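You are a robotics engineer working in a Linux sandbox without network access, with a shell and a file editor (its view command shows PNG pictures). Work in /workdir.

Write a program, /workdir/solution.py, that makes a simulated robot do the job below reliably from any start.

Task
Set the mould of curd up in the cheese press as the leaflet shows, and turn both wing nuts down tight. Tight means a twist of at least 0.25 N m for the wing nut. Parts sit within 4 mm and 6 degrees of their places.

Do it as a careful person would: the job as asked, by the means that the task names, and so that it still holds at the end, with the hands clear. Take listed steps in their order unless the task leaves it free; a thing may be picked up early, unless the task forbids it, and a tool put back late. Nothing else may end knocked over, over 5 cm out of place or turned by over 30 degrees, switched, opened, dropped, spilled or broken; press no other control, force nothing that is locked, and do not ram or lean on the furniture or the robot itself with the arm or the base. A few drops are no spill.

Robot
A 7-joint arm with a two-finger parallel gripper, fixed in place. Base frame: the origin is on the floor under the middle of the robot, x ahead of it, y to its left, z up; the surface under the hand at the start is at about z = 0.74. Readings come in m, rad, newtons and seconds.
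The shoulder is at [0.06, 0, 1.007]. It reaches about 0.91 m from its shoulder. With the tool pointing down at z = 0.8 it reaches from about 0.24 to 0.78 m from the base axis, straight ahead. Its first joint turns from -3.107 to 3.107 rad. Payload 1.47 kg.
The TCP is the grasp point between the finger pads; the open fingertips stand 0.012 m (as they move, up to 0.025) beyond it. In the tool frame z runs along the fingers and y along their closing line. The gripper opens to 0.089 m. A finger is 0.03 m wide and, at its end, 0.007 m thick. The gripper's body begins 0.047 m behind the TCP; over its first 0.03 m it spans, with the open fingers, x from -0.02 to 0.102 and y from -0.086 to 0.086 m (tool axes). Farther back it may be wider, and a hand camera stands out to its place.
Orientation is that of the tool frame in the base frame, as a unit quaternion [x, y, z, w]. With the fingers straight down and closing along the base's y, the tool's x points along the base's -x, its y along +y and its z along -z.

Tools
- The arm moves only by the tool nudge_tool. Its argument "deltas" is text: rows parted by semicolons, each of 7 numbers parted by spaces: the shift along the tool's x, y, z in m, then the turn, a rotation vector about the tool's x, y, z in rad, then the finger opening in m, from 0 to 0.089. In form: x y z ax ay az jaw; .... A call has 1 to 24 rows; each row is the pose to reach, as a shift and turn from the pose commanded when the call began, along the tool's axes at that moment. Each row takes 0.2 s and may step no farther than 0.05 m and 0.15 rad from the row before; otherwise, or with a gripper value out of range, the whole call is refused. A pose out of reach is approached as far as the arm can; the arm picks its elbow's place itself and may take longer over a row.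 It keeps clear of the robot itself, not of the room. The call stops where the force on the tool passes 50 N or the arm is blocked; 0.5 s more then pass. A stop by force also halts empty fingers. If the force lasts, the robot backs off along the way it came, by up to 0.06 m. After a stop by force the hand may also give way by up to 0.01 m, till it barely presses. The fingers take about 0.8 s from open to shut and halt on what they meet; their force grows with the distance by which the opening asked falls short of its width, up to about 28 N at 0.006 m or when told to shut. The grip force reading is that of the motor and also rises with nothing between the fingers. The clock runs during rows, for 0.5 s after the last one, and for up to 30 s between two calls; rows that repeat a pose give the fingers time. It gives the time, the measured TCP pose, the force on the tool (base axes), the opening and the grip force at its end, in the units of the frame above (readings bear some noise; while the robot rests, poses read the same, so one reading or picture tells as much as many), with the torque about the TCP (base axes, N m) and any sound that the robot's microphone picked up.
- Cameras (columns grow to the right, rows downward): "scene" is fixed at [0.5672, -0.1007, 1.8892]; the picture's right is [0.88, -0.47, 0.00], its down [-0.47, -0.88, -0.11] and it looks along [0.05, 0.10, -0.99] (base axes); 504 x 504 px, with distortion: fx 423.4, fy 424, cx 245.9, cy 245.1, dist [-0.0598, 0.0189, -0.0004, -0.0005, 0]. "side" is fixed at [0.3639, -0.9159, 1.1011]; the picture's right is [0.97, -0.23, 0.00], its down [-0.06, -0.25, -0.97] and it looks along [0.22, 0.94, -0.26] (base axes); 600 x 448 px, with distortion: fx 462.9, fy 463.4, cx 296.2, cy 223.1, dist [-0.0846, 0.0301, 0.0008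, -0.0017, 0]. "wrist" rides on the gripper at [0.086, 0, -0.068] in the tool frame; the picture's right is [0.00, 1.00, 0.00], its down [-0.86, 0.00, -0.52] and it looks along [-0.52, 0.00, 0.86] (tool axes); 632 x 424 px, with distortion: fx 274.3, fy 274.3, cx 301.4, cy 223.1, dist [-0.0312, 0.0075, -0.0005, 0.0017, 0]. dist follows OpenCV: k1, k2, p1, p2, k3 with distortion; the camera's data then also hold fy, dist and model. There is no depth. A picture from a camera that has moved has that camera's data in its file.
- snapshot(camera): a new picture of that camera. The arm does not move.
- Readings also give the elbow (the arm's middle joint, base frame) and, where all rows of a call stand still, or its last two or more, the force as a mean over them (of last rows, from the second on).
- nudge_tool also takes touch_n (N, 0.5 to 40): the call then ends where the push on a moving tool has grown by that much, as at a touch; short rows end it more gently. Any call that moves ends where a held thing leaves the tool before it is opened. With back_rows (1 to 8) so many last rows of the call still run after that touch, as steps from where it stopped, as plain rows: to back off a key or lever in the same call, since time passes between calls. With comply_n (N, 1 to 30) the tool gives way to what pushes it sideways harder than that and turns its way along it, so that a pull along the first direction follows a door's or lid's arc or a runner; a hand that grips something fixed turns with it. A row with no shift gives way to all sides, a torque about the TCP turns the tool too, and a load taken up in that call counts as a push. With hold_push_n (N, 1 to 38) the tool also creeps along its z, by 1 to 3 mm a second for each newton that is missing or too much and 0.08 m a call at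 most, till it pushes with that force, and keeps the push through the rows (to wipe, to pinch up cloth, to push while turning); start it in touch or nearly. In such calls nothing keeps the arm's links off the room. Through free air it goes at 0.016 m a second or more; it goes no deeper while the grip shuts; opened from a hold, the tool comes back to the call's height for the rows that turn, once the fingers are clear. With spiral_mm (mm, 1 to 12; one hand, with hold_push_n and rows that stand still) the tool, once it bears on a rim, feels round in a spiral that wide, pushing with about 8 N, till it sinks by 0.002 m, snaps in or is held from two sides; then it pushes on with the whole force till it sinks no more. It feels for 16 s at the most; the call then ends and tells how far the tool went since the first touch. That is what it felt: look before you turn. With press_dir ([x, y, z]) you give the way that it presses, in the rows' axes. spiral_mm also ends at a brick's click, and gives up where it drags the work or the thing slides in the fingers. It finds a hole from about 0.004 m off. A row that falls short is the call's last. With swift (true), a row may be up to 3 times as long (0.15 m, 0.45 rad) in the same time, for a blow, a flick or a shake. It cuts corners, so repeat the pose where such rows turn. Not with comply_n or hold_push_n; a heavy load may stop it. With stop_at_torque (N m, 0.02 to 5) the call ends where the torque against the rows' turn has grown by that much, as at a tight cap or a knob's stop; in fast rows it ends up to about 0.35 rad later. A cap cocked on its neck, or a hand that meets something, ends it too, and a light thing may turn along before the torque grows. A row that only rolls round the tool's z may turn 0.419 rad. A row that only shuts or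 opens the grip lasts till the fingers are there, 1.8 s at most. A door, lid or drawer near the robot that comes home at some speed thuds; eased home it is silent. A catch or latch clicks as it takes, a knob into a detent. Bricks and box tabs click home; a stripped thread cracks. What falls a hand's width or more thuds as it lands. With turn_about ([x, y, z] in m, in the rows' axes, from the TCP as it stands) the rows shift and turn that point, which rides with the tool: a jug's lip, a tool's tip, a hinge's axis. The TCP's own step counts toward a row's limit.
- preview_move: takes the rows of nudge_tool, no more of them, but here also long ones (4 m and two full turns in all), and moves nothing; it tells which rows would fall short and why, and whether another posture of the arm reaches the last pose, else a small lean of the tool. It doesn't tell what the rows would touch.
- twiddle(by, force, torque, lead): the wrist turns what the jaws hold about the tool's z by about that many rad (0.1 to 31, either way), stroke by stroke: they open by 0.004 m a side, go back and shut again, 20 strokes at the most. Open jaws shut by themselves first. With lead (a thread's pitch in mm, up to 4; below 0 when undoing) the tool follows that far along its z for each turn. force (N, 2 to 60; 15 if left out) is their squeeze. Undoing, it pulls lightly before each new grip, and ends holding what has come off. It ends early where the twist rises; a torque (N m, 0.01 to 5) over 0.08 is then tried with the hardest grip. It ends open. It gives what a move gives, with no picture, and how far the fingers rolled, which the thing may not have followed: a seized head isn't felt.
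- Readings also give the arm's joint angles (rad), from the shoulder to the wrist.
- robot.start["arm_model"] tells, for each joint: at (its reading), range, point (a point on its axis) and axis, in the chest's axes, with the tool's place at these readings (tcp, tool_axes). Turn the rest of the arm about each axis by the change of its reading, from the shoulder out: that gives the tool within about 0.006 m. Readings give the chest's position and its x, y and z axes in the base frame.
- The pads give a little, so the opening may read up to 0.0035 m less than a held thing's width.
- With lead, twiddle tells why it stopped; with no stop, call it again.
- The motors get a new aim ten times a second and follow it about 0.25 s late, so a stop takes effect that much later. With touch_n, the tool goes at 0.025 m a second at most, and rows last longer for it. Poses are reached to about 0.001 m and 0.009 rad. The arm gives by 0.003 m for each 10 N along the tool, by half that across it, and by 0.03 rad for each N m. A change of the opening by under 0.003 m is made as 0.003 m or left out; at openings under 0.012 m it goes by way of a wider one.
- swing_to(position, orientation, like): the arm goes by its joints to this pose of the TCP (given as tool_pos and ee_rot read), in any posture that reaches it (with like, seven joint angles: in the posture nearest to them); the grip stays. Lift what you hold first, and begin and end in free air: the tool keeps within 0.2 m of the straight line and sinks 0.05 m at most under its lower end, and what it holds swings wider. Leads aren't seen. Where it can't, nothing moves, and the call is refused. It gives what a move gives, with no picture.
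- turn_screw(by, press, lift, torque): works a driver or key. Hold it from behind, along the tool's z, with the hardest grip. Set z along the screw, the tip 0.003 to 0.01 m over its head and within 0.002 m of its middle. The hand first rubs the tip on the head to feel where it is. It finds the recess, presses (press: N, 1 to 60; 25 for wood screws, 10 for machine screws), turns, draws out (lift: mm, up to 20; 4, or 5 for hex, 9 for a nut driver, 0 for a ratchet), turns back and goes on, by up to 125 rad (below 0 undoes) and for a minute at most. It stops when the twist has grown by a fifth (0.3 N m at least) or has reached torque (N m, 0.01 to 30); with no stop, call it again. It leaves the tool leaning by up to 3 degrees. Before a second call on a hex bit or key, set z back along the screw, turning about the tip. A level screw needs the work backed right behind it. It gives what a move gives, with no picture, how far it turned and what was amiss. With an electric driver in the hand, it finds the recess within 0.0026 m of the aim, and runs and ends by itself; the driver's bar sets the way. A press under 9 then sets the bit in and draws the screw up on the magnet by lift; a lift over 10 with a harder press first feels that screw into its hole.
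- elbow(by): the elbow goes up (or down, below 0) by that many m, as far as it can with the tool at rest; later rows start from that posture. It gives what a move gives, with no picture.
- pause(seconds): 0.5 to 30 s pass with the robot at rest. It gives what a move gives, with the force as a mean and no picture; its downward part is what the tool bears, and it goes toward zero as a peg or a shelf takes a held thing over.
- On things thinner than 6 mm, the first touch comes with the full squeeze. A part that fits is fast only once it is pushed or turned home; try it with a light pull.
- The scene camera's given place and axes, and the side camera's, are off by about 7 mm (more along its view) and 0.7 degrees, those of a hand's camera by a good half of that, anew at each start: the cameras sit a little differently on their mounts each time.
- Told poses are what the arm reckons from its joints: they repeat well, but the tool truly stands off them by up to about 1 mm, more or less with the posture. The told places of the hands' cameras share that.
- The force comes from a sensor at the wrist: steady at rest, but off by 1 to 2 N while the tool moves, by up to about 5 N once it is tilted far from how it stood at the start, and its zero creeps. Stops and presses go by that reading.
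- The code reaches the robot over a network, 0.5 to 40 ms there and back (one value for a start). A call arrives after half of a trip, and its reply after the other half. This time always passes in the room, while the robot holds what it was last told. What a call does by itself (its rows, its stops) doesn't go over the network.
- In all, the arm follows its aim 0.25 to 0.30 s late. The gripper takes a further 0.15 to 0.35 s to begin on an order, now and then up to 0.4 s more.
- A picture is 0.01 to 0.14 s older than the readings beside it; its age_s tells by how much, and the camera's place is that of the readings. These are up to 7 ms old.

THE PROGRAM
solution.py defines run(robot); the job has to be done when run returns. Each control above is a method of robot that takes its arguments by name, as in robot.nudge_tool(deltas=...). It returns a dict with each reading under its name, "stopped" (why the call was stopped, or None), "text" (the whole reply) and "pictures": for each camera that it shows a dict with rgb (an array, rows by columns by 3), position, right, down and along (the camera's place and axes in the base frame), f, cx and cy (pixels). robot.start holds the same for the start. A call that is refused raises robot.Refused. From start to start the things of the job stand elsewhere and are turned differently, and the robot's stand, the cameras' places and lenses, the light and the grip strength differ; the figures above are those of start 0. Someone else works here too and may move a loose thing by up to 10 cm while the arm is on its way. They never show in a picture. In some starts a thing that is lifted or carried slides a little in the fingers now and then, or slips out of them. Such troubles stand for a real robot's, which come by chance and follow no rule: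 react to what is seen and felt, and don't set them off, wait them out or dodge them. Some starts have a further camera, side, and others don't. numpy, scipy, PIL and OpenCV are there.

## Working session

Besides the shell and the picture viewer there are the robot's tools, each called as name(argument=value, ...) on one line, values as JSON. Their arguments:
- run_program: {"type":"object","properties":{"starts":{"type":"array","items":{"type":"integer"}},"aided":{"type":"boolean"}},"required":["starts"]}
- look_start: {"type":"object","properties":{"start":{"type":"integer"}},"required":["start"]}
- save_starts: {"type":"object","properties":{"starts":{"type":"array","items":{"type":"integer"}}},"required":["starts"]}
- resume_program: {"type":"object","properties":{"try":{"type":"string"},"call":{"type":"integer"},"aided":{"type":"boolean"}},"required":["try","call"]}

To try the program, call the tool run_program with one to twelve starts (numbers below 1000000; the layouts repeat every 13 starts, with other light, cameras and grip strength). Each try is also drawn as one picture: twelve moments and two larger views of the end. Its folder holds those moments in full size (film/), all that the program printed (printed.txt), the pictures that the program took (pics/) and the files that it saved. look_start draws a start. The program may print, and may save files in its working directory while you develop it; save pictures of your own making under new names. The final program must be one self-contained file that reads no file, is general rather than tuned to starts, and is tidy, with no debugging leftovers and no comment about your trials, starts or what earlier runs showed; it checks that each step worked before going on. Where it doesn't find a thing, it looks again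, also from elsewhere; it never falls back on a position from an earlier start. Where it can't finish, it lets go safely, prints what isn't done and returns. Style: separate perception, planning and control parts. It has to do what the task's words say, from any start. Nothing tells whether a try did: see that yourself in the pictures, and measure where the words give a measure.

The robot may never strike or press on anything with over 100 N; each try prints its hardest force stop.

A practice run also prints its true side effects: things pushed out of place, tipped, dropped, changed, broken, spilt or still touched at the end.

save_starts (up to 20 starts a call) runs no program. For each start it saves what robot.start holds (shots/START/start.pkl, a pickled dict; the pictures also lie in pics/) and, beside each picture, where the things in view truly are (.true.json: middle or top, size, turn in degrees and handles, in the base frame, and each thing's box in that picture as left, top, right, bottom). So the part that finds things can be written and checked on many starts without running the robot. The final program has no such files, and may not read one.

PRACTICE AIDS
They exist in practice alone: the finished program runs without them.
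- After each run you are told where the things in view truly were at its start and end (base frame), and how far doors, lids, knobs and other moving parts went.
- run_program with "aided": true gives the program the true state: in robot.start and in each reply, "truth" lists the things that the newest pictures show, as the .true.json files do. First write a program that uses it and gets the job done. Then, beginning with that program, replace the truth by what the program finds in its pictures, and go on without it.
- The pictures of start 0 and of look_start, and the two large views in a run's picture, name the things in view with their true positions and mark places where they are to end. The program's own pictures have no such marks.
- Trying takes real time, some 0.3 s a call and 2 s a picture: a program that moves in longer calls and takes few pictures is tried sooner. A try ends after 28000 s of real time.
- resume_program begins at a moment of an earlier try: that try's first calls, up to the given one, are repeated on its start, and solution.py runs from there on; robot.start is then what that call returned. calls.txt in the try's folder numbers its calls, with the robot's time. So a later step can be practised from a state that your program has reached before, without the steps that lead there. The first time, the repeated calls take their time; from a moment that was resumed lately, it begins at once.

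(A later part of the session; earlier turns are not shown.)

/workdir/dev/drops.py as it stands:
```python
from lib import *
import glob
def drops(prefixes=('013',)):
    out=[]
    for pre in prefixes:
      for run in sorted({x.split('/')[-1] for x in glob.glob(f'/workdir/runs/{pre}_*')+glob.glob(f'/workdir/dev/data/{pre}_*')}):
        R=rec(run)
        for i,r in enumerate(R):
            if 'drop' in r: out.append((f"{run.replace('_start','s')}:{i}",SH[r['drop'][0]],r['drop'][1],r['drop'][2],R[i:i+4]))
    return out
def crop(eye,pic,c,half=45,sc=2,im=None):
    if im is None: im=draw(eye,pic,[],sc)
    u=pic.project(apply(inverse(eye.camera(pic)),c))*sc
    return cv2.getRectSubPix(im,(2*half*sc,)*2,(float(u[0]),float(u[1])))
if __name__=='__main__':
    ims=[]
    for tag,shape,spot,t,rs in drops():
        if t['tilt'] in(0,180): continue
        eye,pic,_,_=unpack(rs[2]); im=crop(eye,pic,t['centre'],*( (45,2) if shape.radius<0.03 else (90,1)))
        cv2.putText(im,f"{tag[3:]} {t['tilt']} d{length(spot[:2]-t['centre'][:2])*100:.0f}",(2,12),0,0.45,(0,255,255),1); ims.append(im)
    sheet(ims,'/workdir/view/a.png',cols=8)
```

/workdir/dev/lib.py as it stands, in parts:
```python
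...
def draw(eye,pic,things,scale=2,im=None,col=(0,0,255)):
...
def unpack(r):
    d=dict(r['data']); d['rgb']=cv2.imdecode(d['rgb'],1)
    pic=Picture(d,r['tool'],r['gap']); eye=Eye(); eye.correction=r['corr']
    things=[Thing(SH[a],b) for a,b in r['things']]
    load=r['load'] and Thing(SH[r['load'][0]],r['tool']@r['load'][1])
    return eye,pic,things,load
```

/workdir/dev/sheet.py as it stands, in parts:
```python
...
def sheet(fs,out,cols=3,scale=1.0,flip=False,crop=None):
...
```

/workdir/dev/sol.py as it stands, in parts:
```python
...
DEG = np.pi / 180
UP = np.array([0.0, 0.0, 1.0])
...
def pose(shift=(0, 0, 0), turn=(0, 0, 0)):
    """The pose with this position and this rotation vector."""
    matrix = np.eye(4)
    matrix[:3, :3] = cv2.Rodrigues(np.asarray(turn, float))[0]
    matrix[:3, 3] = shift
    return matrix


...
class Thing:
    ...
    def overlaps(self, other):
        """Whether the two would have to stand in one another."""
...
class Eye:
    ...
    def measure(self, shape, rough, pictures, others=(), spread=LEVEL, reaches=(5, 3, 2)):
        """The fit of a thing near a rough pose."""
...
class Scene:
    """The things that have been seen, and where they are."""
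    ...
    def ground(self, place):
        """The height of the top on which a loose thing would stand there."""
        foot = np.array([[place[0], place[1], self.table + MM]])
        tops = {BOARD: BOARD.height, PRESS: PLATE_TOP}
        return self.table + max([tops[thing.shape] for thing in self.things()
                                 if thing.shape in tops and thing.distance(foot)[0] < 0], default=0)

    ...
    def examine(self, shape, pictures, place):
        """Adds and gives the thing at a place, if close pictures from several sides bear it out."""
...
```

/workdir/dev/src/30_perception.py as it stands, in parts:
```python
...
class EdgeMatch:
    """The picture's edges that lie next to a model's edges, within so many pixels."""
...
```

```bash
cd /workdir/dev && cat > f6.py <<'EOF'
from drops import *
ims=[]; EdgeMatch.MOST_SKEW=0.8
for tag,shape,spot,t,rs in drops():
    if tag[3:] not in ('s5:59','s7:50','s6:61','s8:10','s5:10'): continue
    eye,pic,things,_=unpack(rs[0]); sc=Scene(eye,rs[0]['table']); sc.press=things[0]; sc.loose=things[1:]
    pics=[unpack(r)[1] for r in rs]; c=np.array(t['centre'])
    P=pose((c[0],c[1],sc.table),t['yaw']*DEG*UP) if t['tilt']==0 else sc.examine(shape,pics[1:],c).pose
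    f=eye.measure(shape,P,pics[1:],things); print(tag,t['centre'],sc.ground(c),f.share,[round(eye.measure(shape,f.pose,[p],things,reaches=(2,)).share,2) for p in pics],[o.shape.name for o in things if Thing(shape,f.pose).overlaps(o)])
    ims+=[crop(eye,p,c,45,2,draw(eye,p,[Thing(shape,f.pose)],2)) for p in pics]
sheet(ims,'/workdir/view/a.png',cols=8)
EOF
python3 f6.py
```

```text
013s5:10 [0.47, 0.34, 0.762] 0.7398100144353593 0.6219512195121951 [np.float64(0.82), np.float64(0.77), np.float64(0.79), np.float64(0.8)] []
013s5:59 [0.631, -0.066, 0.769] 0.7398100144353593 0.30303030303030304 [np.float64(0.55), np.float64(0.18), np.float64(0.27), np.float64(0.52)] ['press bar']
013s6:61 [0.572, -0.109, 0.761] 0.7396919962571654 0.3587570621468927 [np.float64(0.83), np.float64(0.27), np.float64(0.22), np.float64(0.67)] []
013s7:50 [0.515, -0.236, 0.769] 0.7405280878652463 0.2571428571428571 [np.float64(0.74), np.float64(0.28), np.float64(0.26), np.float64(0.39)] ['press bar']
013s8:10 [0.545, 0.129, 0.757] 0.7400276856916747 0.8313253012048193 [np.float64(0.65), np.float64(0.83), np.float64(0.83), np.float64(0.95)] []
```

View /workdir/view/a.png

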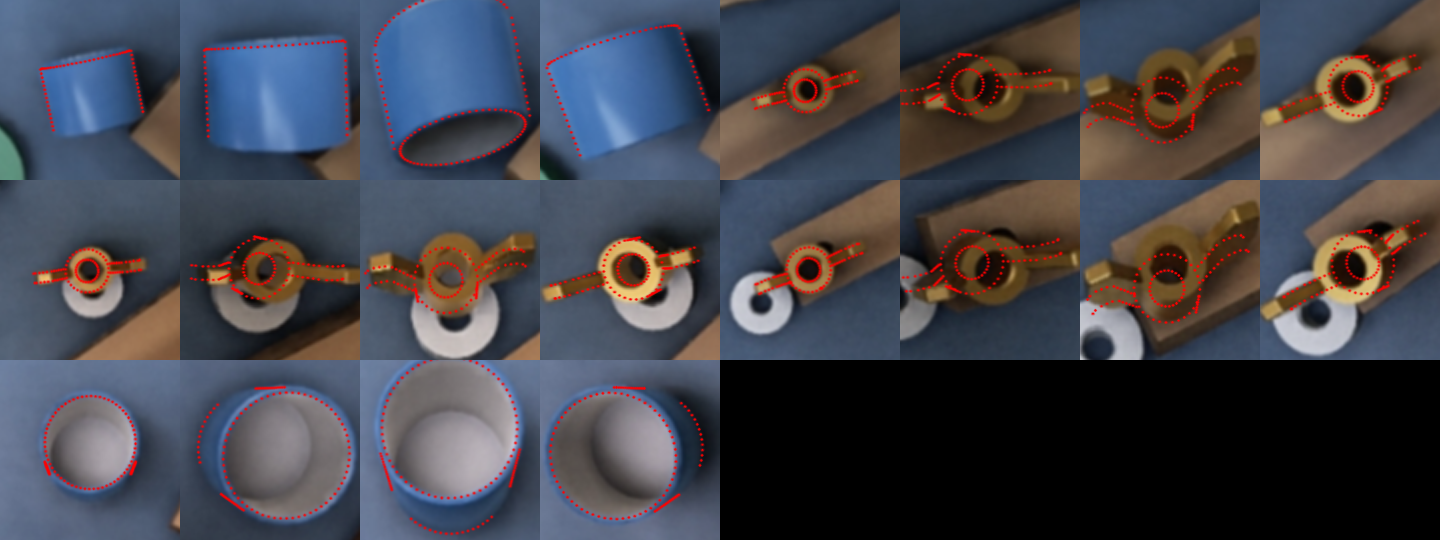

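```bash
cd /workdir/dev && ls -la . src && wc -l src/*.py && cat build.sh
```

```text
.:
total 296
drwxr-xr-x  5 agent agent  4096 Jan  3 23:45 .
drwxr-xr-x  8 agent agent  4096 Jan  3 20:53 ..
-rw-r--r--  1 agent agent  1733 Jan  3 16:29 ba.py
-rwxr-xr-x  1 agent agent   164 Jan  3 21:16 build.sh
-rw-r--r--  1 agent agent  1068 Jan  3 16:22 cam.py
-rw-r--r--  1 agent agent  2648 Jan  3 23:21 d1.py
drwxr-xr-x 40 agent agent  4096 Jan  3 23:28 data
-rw-r--r--  1 agent agent  7080 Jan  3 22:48 dbg.py
-rw-r--r--  1 agent agent  2899 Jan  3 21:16 dims.py
-rw-r--r--  1 agent agent  1042 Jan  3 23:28 drops.py
-rw-r--r--  1 agent agent   714 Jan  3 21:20 e1.py
-rw-r--r--  1 agent agent   976 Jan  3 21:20 e2.py
-rw-r--r--  1 agent agent  1358 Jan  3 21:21 e3.py
-rw-r--r--  1 agent agent  1025 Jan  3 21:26 e4.py
-rw-r--r--  1 agent agent   568 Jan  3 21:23 e5.py
-rw-r--r--  1 agent agent   637 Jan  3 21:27 e6.py
-rw-r--r--  1 agent agent  2449 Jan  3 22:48 e7.py
-rw-r--r--  1 agent agent   881 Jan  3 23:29 f1.py
-rw-r--r--  1 agent agent  1460 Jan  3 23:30 f2.py
-rw-r--r--  1 agent agent  1446 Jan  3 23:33 f3.py
-rw-r--r--  1 agent agent  1296 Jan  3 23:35 f4.py
-rw-r--r--  1 agent agent  1449 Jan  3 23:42 f5.py
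-rw-r--r--  1 agent agent   788 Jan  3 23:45 f6.py
-rwxr-xr-x  1 agent agent   322 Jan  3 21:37 lg.sh
-rw-r--r--  1 agent agent  2120 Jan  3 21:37 lib.py
-rw-r--r--  1 agent agent  3031 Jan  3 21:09 lib0.py
-rw-r--r--  1 agent agent   190 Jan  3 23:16 ls_pics.py
-rw-r--r--  1 agent agent   659 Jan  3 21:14 m1.py
-rw-r--r--  1 agent agent  1068 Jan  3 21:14 m2.py
-rw-r--r--  1 agent agent  1166 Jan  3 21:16 m3.py
-rw-r--r--  1 agent agent   515 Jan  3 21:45 mkres.py
-rw-r--r--  1 agent agent   311 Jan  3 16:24 mos.py
-rw-r--r--  1 agent agent  8812 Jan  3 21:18 old_models_param.py
-rw-r--r--  1 agent agent   801 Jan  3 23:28 r1.py
-rw-r--r--  1 agent agent  1012 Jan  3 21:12 rect.py
-rw-r--r--  1 agent agent   769 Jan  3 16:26 sheet.py
-rw-r--r--  1 agent agent   471 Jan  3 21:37 show.py
-rw-r--r--  1 agent agent   665 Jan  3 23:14 show2.py
-rw-r--r--  1 agent agent 79993 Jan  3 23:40 sol.py
drwxr-xr-x  2 agent agent  4096 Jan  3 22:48 src
drwxr-xr-x  2 agent agent  4096 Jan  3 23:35 src_ctx3
-rw-r--r--  1 agent agent  1160 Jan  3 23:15 st1.py
-rw-r--r--  1 agent agent  2399 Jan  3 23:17 st2.py
-rw-r--r--  1 agent agent   980 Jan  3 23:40 st3.py
-rw-r--r--  1 agent agent   846 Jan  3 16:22 t1.py
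-rw-r--r--  1 agent agent  1706 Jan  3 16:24 t2.py
-rw-r--r--  1 agent agent  2719 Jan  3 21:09 t3.py
-rw-r--r--  1 agent agent  1292 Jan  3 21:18 t4.py
-rw-r--r--  1 agent agent   322 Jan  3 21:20 v1.py
-rw-r--r--  1 agent agent   176 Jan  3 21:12 x0.npy
-rw-r--r--  1 agent agent  2636 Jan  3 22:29 x1.py

src:
total 108
drwxr-xr-x 2 agent agent  4096 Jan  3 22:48 .
drwxr-xr-x 5 agent agent  4096 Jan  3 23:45 ..
-rw-r--r-- 1 agent agent  5233 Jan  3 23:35 10_geometry.py
-rw-r--r-- 1 agent agent 13342 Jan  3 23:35 20_models.py
-rw-r--r-- 1 agent agent  5239 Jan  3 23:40 30_perception.py
-rw-r--r-- 1 agent agent 12870 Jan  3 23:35 35_eye.py
-rw-r--r-- 1 agent agent  7942 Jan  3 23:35 36_scene.py
-rw-r--r-- 1 agent agent  3312 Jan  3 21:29 40_planning.py
-rw-r--r-- 1 agent agent 10958 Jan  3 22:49 42_steps.py
-rw-r--r-- 1 agent agent  4450 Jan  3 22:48 50_arm.py
-rw-r--r-- 1 agent agent 15115 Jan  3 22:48 60_skills.py
-rw-r--r-- 1 agent agent  1532 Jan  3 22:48 70_job.py
  152 src/10_geometry.py
  297 src/20_models.py
  101 src/30_perception.py
  260 src/35_eye.py
  143 src/36_scene.py
   67 src/40_planning.py
  213 src/42_steps.py
   99 src/50_arm.py
  320 src/60_skills.py
   46 src/70_job.py
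 1698 total
#!/bin/bash
# build.sh [extra files...]: concatenates src into ../solution.py and sol.py
cd /workdir/dev; cat src/*.py > sol.py; cat src/*.py "$@" > ../solution.py
# Notes (dev)
Leaflet order: base; cup in recess; tray on plinth (spout over cup); mould between lugs; follower; block over knob; bar; 2 springs; bar; 2 washers; 2 wing nuts.
Robot = xArm7 + xArm gripper. j7 dead zone when camera points toward the robot (j7=+-pi); j4 stretch at 0.40; j6=0 wrist singular.
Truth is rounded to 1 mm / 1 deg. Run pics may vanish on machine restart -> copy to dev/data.
```

```bash
cd /workdir/dev && cat src/00*.py 2>/dev/null; cat src/10_geometry.py src/20_models.py
```

```text
"""Sets a mould of curd up in a cheese press and turns its two wing nuts down tight.

The file has five parts: geometry, models of the things, perception (wrist camera),
planning (reach, clearance, grasps, paths) and control (moves, skills, the job).
Lengths are in metres, angles in radians, poses are 4 x 4 matrices.
"""
from dataclasses import dataclass
from functools import lru_cache, partial
from itertools import product

import cv2
import numpy as np
from scipy.spatial.transform import Rotation

MM = 0.001
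DEG = np.pi / 180
UP = np.array([0.0, 0.0, 1.0])


# ======================================================================================
# Geometry
# ======================================================================================

def pose(shift=(0, 0, 0), turn=(0, 0, 0)):
    """The pose with this position and this rotation vector."""
    matrix = np.eye(4)
    matrix[:3, :3] = cv2.Rodrigues(np.asarray(turn, float))[0]
    matrix[:3, 3] = shift
    return matrix


def inverse(matrix):
    result = np.eye(4)
    result[:3, :3] = matrix[:3, :3].T
    result[:3, 3] = -matrix[:3, :3].T @ matrix[:3, 3]
    return result


def apply(matrix, points):
    return np.asarray(points, float) @ matrix[:3, :3].T + matrix[:3, 3]


def moved(matrix, shift=(0, 0, 0), turn=(0, 0, 0)):
    """The pose shifted, and turned about its own origin, along the outer axes."""
    result = pose(turn=turn) @ matrix
    result[:3, 3] = matrix[:3, 3] + shift
    return result


def raised(matrix, height):
    return moved(matrix, height * UP)


def turn_of(matrix):
    return Rotation.from_matrix(matrix[:3, :3]).as_rotvec()


def yaw_of(matrix):
    return np.arctan2(matrix[1, 0], matrix[0, 0])


def tilt_of(matrix):
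    """The angle between a pose's z axis and the vertical, whichever end is up."""
    return np.arccos(min(abs(matrix[2, 2]), 1.0))


def wrap(angle, period=2 * np.pi):
    return (angle + period / 2) % period - period / 2


def length(vectors):
    return np.linalg.norm(vectors, axis=-1)


def unit(vectors):
    return vectors / np.maximum(length(vectors), 1e-12)[..., None]


def heading(angle):
    return np.stack([np.cos(angle), np.sin(angle), np.zeros_like(angle)], axis=-1)


def spaced(low, high, step):
    return np.linspace(low, high, max(2, int(np.ceil(abs(high - low) / step)) + 1))


def _slab(start, way, low, high):
    """Where lines start + t * way enter and leave the range low..high."""
    way = np.where(np.abs(way) < 1e-9, 1e-9, way)
    first, second = (low - start) / way, (high - start) / way
    return np.minimum(first, second), np.maximum(first, second)


class Box:
    """A solid box, given by its ranges along x, y and z."""

    def __init__(self, x, y, z):
        self.low, self.high = np.sort(np.array([x, y, z], float)).T

    def distance(self, points):
        beyond = np.maximum(self.low - points, points - self.high)
        return length(np.maximum(beyond, 0)) + np.minimum(beyond.max(axis=-1), 0)

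    def crossed(self, points, eye):
        """The length of each line from a point to the eye that lies in the solid."""
        enter, leave = _slab(points, eye - points, self.low, self.high)
        share = np.minimum(leave.min(axis=1), 1) - np.maximum(enter.max(axis=1), 0)
        return np.maximum(share, 0) * length(eye - points)

    def skin(self, step):
        grid = np.array(list(product(*(spaced(a, b, step) for a, b in zip(self.low, self.high)))))
        return grid[self.distance(grid) > -1e-6]


class Tube:
    """An upright cylinder, with a bore if inner is given."""

    def __init__(self, outer, z, inner=0.0, at=(0, 0)):
        self.outer, self.inner, self.z, self.at = outer, inner, z, np.array(at, float)

    def distance(self, points):
        radius = length(points[:, :2] - self.at)
        across = radius - self.outer
        if self.inner:
            across = np.maximum(across, self.inner - radius)
        along = np.maximum(self.z[0] - points[:, 2], points[:, 2] - self.z[1])
        outside = np.hypot(np.maximum(across, 0), np.maximum(along, 0))
        return outside + np.minimum(np.maximum(across, along), 0)

    def crossed(self, points, eye):
        """The length of each line from a point to the eye that lies in the solid."""
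        way, start = eye - points, points[:, :2] - self.at
        enter, leave = np.clip(_slab(points[:, 2], way[:, 2], *self.z), 0, 1)
        square = np.maximum((way[:, :2] ** 2).sum(axis=1), 1e-12)
        middle = -(start * way[:, :2]).sum(axis=1) / square

        def within(radius):
            half = middle ** 2 - ((start ** 2).sum(axis=1) - radius ** 2) / square
            half = np.sqrt(np.maximum(half, 0))
            share = np.minimum(leave, middle + half) - np.maximum(enter, middle - half)
            return np.maximum(share, 0)

        return (within(self.outer) - within(self.inner)) * length(way)

    def skin(self, step):
        circles = [radius * heading(spaced(0, 2 * np.pi, step / max(radius, MM))[1:])
                   for radius in spaced(self.inner, self.outer, step)]
        disc = np.vstack(circles) + [*self.at, 0]
        grid = np.vstack([disc + z * UP for z in spaced(*self.z, step)])
        return grid[self.distance(grid) > -1e-6]


# ======================================================================================
# Models of the things and of the hand
# ======================================================================================
# An edge is a table with one row per sample: its point, its tangent, the way out of the
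# face that it bounds, and a tint. The tint weighs red, green and blue so that the sum
# falls on the way out; with ANY, every change of colour counts.

ANY = (0, 0, 0)
WOOD = (1.0, 0, -0.6)
WHITE = (0.3, 0.3, 0.4)
PALE = (0.9, 0.3, -0.3)
GREEN = (-0.4, 1.3, -0.6)
BRASS = (1.0, 0.3, -1.6)
NOT_BLUE = (1.3, 0.2, -0.7)
DARK = (-0.3, -0.3, -0.4)
EDGE_STEP = 2 * MM


def ring(radius, z, tint, at=(0, 0), hole=False):
    count = int(np.clip(2 * np.pi * radius / EDGE_STEP, 28, 90))
    out = heading(np.linspace(0, 2 * np.pi, count, endpoint=False))
    return np.hstack([radius * out + [*at, z], np.cross(UP, out), -out if hole else out,
                      np.tile(tint, (count, 1))])


def line(start, end, out, tint):
    start, way = np.array(start, float), np.subtract(end, start)
    count = int(np.clip(length(way) / EDGE_STEP, 2, 36))
    points = start + np.outer((np.arange(count) + 0.75) / (count + 0.5), way)
    return np.hstack([points, np.tile([*unit(way), *out, *tint], (count, 1))])


def border(corners, z, tint):
    """Level lines through the corners; the face lies to their left."""
    points = np.array([[x, y, z] for x, y in corners])
    return np.vstack([line(a, b, np.cross(unit(b - a), UP), tint)
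                      for a, b in zip(points, points[1:])])


def rectangle(x, y, z, tint):
    return border([(x[0], y[0]), (x[1], y[0]), (x[1], y[1]), (x[0], y[1]), (x[0], y[0])], z, tint)


def coil(radius, heights, wire, tint):
    """The upper and lower edge of a wire that passes through the heights, one turn apart."""
    turns = spaced(0, len(heights) - 1, 0.06)
    out = heading(2 * np.pi * turns)
    middle = radius * out + np.outer(np.interp(turns, range(len(heights)), heights), UP)
    along = unit(np.gradient(middle, axis=0))
    return np.vstack([np.hstack([middle + side * wire / 2, along, np.tile([*side, *tint], (len(turns), 1))])
                      for side in (UP, -UP)])


def flanks(tube, tint, eye):
    """The two lines along which a cylinder's side turns away from the eye."""
    way = eye[:2] - tube.at
    spread = np.arccos(min(1.0, tube.outer / max(length(way), MM)))
    lines = []
    for out in heading(np.arctan2(way[1], way[0]) + np.array([spread, -spread])):
        foot = tube.outer * out + [*tube.at, 0]
        lines.append(line(foot + tube.z[0] * UP, foot + tube.z[1] * UP, out, tint))
    return np.vstack(lines) if spread > 0.5 else np.empty((0, 12))


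def plate_rim(corners, half, tint, eye):
    """The silhouette of an upright plate with these (x, z) corners, given clockwise."""
    points, lines = np.array([[x, 0, z] for x, z in corners]), []
    for start, end in zip(points, points[1:]):
        out = np.cross(unit(end - start), (0, 1, 0))
        face = np.array([0, -half, 0]) * np.sign(eye[1] * (out @ (eye - start)))
        lines.append(line(start + face, end + face, out, tint))
    return np.vstack(lines)


def both(half):
    return -half, half


@dataclass(eq=False)
class Shape:
    """A kind of thing, with its origin under its middle."""
    name: str
    solids: list
    outline: list = ()          # level edges that are seen from above, to find it by
    details: list = ()          # further edges, to measure it by
    sides: list = ()            # functions that give the edges which depend on the eye's place
    period: float = 0.0         # the turn after which it looks the same; 0 if it is round
    rests: list = ()            # its tilts about x and y, in degrees, when it has fallen

    def __post_init__(self):
        self.skin = np.vstack([solid.skin(7 * MM) for solid in self.solids])
        self.radius = length(self.skin[:, :2]).max()
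        self.height = self.skin[:, 2].max()
        self.bounds = Box(*zip(self.skin.min(axis=0), self.skin.max(axis=0)))
        self.middle = self.height / 2 * UP
        self.size = length(self.skin - self.middle).max()

    def edges(self, eye):
        return np.vstack([*self.outline, *self.details, *(side(eye) for side in self.sides)])

    def distance(self, points):
        return np.min([solid.distance(points) for solid in self.solids], axis=0)

    def hides(self, points, eye):
        if not self.bounds.crossed(points, eye).any():
            return np.zeros(len(points), bool)
        return sum(solid.crossed(points, eye) for solid in self.solids) > 1.2 * MM


# The press has its origin on the table midway between its rods, x along their line and
# y toward its back.
ROD_X, ROD_RADIUS, ROD_TOP = 0.082, 0.005, 0.247
PLATE_TOP, RECESS_Y, RECESS_FLOOR = 0.0215, -0.088, 0.0155
PLINTH_TOP, PLINTH_RIM = 0.052, 0.056
TRAY_FLOOR = 0.004
CURD_TOP = 0.042
FOLLOWER_DISC = 0.012
WING_HALF = 0.00225


def _press():
    plate = both(0.108), (-0.122, 0.062)
    x, y = 0.0635, 0.0595
    rods = [Tube(ROD_RADIUS, (PLATE_TOP, ROD_TOP), at=(at, 0)) for at in both(ROD_X)]
    return Shape(
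        "press", [Box(*plate, (0, PLATE_TOP)), Box(both(x), both(y), (PLATE_TOP, PLINTH_TOP)), *rods],
        outline=[rectangle(*plate, PLATE_TOP, WOOD),
                 ring(0.0235, PLATE_TOP, WOOD, (0, RECESS_Y), hole=True),
                 border([(x, -y), (x, y), (-x, y), (-x, -y)], PLINTH_RIM, WOOD)],
        details=[rectangle(*plate, 0, WOOD), *(ring(0.0041, ROD_TOP, ANY, rod.at) for rod in rods)],
        sides=[partial(flanks, Tube(0.0046, (0.19, ROD_TOP - 2 * MM), at=rod.at), ANY) for rod in rods],
        period=2 * np.pi)


def _leaflet():
    half, depth, top = 0.21, 0.14, 0.265
    steps = [Box(both(half), (depth * k / 10, depth * (k + 1) / 10), (top * k / 10, top * (k + 1) / 10))
             for k in range(10)]
    slopes = [line((x, 0, 0), (x, depth / 2, top / 2), (np.sign(x), 0, 0), PALE) for x in both(half)]
    foot = border([(-half, 0), (half, 0)], MM, PALE)
    return Shape("leaflet", steps, outline=[foot, *slopes], period=2 * np.pi)


def _board():
    face, top = (both(0.115), both(0.045)), 0.008
    return Shape("peg board", [Box(*face, (0, top))], outline=[rectangle(*face, top, WOOD)],
                 period=np.pi)


def _cup():
    wall = Tube(0.0222, (0, 0.033), 0.0205)
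    return Shape("whey cup", [wall, Tube(0.0205, (0, 0.002))], outline=[ring(0.0205, 0.033, NOT_BLUE)],
                 details=[ring(0.022, 0.001, ANY)], sides=[partial(flanks, wall, ANY)], rests=[(30, 0), (90, 0)])


def _tray():
    x, y, top, spout, lip = 0.056, 0.052, 0.0176, 0.012, -0.078
    corners = [(spout, lip), (spout, -y), (x, -y), (x, y), (-x, y), (-x, -y), (-spout, -y),
               (-spout, lip)]
    walls = [Box((side * x, side * (x - 3 * MM)), both(y), (0, top)) for side in (-1, 1)]
    walls += [Box(both(x), (side * y, side * (y - 3 * MM)), (0, top)) for side in (-1, 1)]
    return Shape("whey tray", [Box(both(x), both(y), (0, TRAY_FLOOR)), *walls,
                               Box(both(spout), (lip, -y), (0, top))],
                 outline=[border(corners, top, PALE)], period=2 * np.pi,
                 rests=[(15, 0), (-15, 0), (0, 15), (0, -15)])


def _mould():
    wall = Tube(0.041, (0, 0.072), 0.0385)
    return Shape("mould", [wall, Tube(0.0385, (0, CURD_TOP - MM))], outline=[ring(0.0411, 0.072, PALE)],
                 details=[ring(0.0379, CURD_TOP, ANY), ring(0.0408, 0.002, ANY)],
                 sides=[partial(flanks, wall, ANY)], rests=[(18, 0), (90, 0)])


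def _follower():
    disc, knob = Tube(0.037, (0.002, FOLLOWER_DISC)), Tube(0.009, (FOLLOWER_DISC, 0.033))
    return Shape("follower", [Tube(0.035, (0, 0.002)), disc, knob, Tube(0.007, (0.033, 0.036))],
                 outline=[ring(0.0368, FOLLOWER_DISC, GREEN)],
                 details=[ring(0.0069, 0.036, ANY), ring(0.0368, 0.002, GREEN)], sides=[partial(flanks, knob, ANY)],
                 rests=[(20, 0), (50, 0), (140, 0)])


def _block():
    wall = Tube(0.025, (0, 0.048), 0.0115)
    return Shape("pusher block", [wall],
                 outline=[ring(0.025, 0.048, WOOD), ring(0.0095, 0.046, WOOD, hole=True)],
                 details=[ring(0.025, 0, WOOD)], sides=[partial(flanks, wall, WOOD)], rests=[(25, 0), (90, 0)])


def _bar():
    face, top = (both(0.102), both(0.017)), 0.016
    holes = [ring(0.0058, top, WOOD, (x, 0), hole=True) for x in both(ROD_X)]
    return Shape("press bar", [Box(*face, (0, top))], outline=[rectangle(*face, top, WOOD), *holes],
                 details=[rectangle(*face, 0, WOOD)], period=np.pi, rests=[(0, 10), (90, 0)])


def _spring():
    wall = Tube(0.0112, (0, 0.037), 0.0084)
    return Shape("spring", [wall, Tube(0.0097, (0.039, 0.04), 0.009)],
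                 outline=[ring(0.0104, 0.0384, WHITE), ring(0.0084, 0.0384, WHITE, hole=True)],
                 sides=[partial(flanks, wall, ANY)])


def _fallen_spring():
    heights = [0.0017, *np.linspace(0.0051, 0.0349, 7), 0.0383]
    return Shape("spring", [Tube(0.0112, (0, 0.04))], details=[coil(0.0105, heights, 0.0025, WHITE)],
                 sides=[partial(flanks, Tube(0.0103, (0.002, 0.038)), ANY)], rests=[(50, 0), (90, 0)])


def _washer():
    return Shape("washer", [Tube(0.015, (0, 0.008), 0.0068)],
                 outline=[ring(0.0151, 0.008, WHITE), ring(0.0053, 0.007, WHITE, hole=True)],
                 details=[ring(0.015, 0, ANY)], rests=[(20, 0), (55, 0)])


def _nut():
    hub, half = Tube(0.0105, (0, 0.0147), 0.0055), WING_HALF
    corners = [(0.0105, 0.0147), (0.0173, 0.026), (0.0235, 0.026), (0.026, 0.022)]
    rise, crest, fall = ([line((end * a[0], side * half, a[1]), (end * b[0], side * half, b[1]),
                               (0, side, 0), tint) for end, side in product((-1, 1), (-1, 1))]
                         for a, b, tint in zip(corners, corners[1:], (ANY, BRASS, ANY)))
    wings = [Box((end * near, end * far), both(half), z) for end in (-1, 1)
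             for near, far, z in [(0.0105, 0.0173, (0.006, 0.0147)), (0.0173, 0.0235, (0.013, 0.025)),
                                  (0.0235, 0.025, (0.016, 0.022))]]
    return Shape("wing nut", [hub, *wings],
                 outline=[ring(0.0105, 0.0147, BRASS), ring(0.0055, 0.0147, WOOD, hole=True), *crest],
                 details=rise + fall, sides=[partial(flanks, hub, ANY)], period=np.pi)


def _fallen_nut():
    wing = [(0.0105, 0.0163), (0.0182, 0.0265), (0.0247, 0.0258), (0.0259, 0.0164), (0.0198, 0.006),
            (0.0105, 0.003)]
    wings = wing, [(-x, z) for x, z in reversed(wing)]
    return Shape("wing nut", NUT.solids, details=[ring(0.0105, z, ANY) for z in (0, 0.015)],
                 sides=[partial(plate_rim, corners, WING_HALF, BRASS) for corners in wings],
                 period=np.pi, rests=[(35, 0), (90, 0), (125, 0)])


PRESS, LEAFLET, BOARD = _press(), _leaflet(), _board()
CUP, TRAY, MOULD, FOLLOWER, BLOCK = _cup(), _tray(), _mould(), _follower(), _block()
BAR, SPRING, WASHER, NUT = _bar(), _spring(), _washer(), _nut()
FALLEN = {SPRING: _fallen_spring(), NUT: _fallen_nut()}    # things that look quite different then


WIDE_OPEN, PAD_HALF = 0.089, 0.016


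def finger_swing(gap):
    """How far out and how far forward a finger's outer joint stands at this opening."""
    out = gap / 2 - 0.009
    return out + 0.035, np.sqrt(0.055 ** 2 - out ** 2) - 0.091


def finger_reach(gap):
    """How far the fingertips stand beyond the TCP."""
    return finger_swing(gap)[1] + 0.061


PALM = [Box(both(0.023), both(0.053), (-0.075, -0.047)),
        Box(both(0.031), both(0.053), (-0.11, -0.075)),
        Box(both(0.038), both(0.051), (-0.18, -0.11)),
        Box((-0.059, -0.03), both(0.017), (-0.127, -0.082))]
CAMERA = [Box((0.078, 0.113), both(0.014), (-0.1, -0.062)),
          Box((0.03, 0.085), both(0.006), (-0.135, -0.092))]


@lru_cache(maxsize=None)
def _hand_shapes(millimetres):
    half = millimetres * MM / 2
    out, forward = finger_swing(2 * half)
    tip = finger_reach(2 * half)
    fingers, rims = [], []
    for side in (-1, 1):
        pad, back, shank = side * (half + np.array([-0.0005, 0.007, 0.0081]))
        end = tip - 0.0021
        rims += [line((-0.0131, pad, end - 0.03), (-0.0131, pad, end - 0.003), (-1, 0, 0), DARK),
                 line((-0.012, pad, end), (0.012, pad, end), UP, DARK),
                 line((0.016, back, end - 0.013), (0.016, back, end - MM), (0, side, 0), DARK),
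                 line((0.016, shank, end - 0.033), (0.016, shank, end - 0.02), (0, side, 0), DARK)]
        fingers += [
            Box(both(0.016), (side * half, side * (half + 0.007)), (tip - 0.015, tip)),
            Box(both(0.016), (side * half, side * (half + 0.013)), (tip - 0.058, tip - 0.015)),
            Box(both(0.016), (side * half, side * out), (forward, tip - 0.04)),
            Box(both(0.007), (side * 0.04, side * (out + 0.022)), (forward - 0.03, forward + 0.008))]
    return Shape("fingers", fingers + PALM[:1], details=rims), Shape("hand", fingers + PALM + CAMERA)


def finger_shape(gap):
    """The fingers and their knuckles, in the tool's frame."""
    return _hand_shapes(round(gap / MM))[0]


def hand_shape(gap):
    """The fingers with the palm and the camera, in the tool's frame."""
    return _hand_shapes(round(gap / MM))[1]
```

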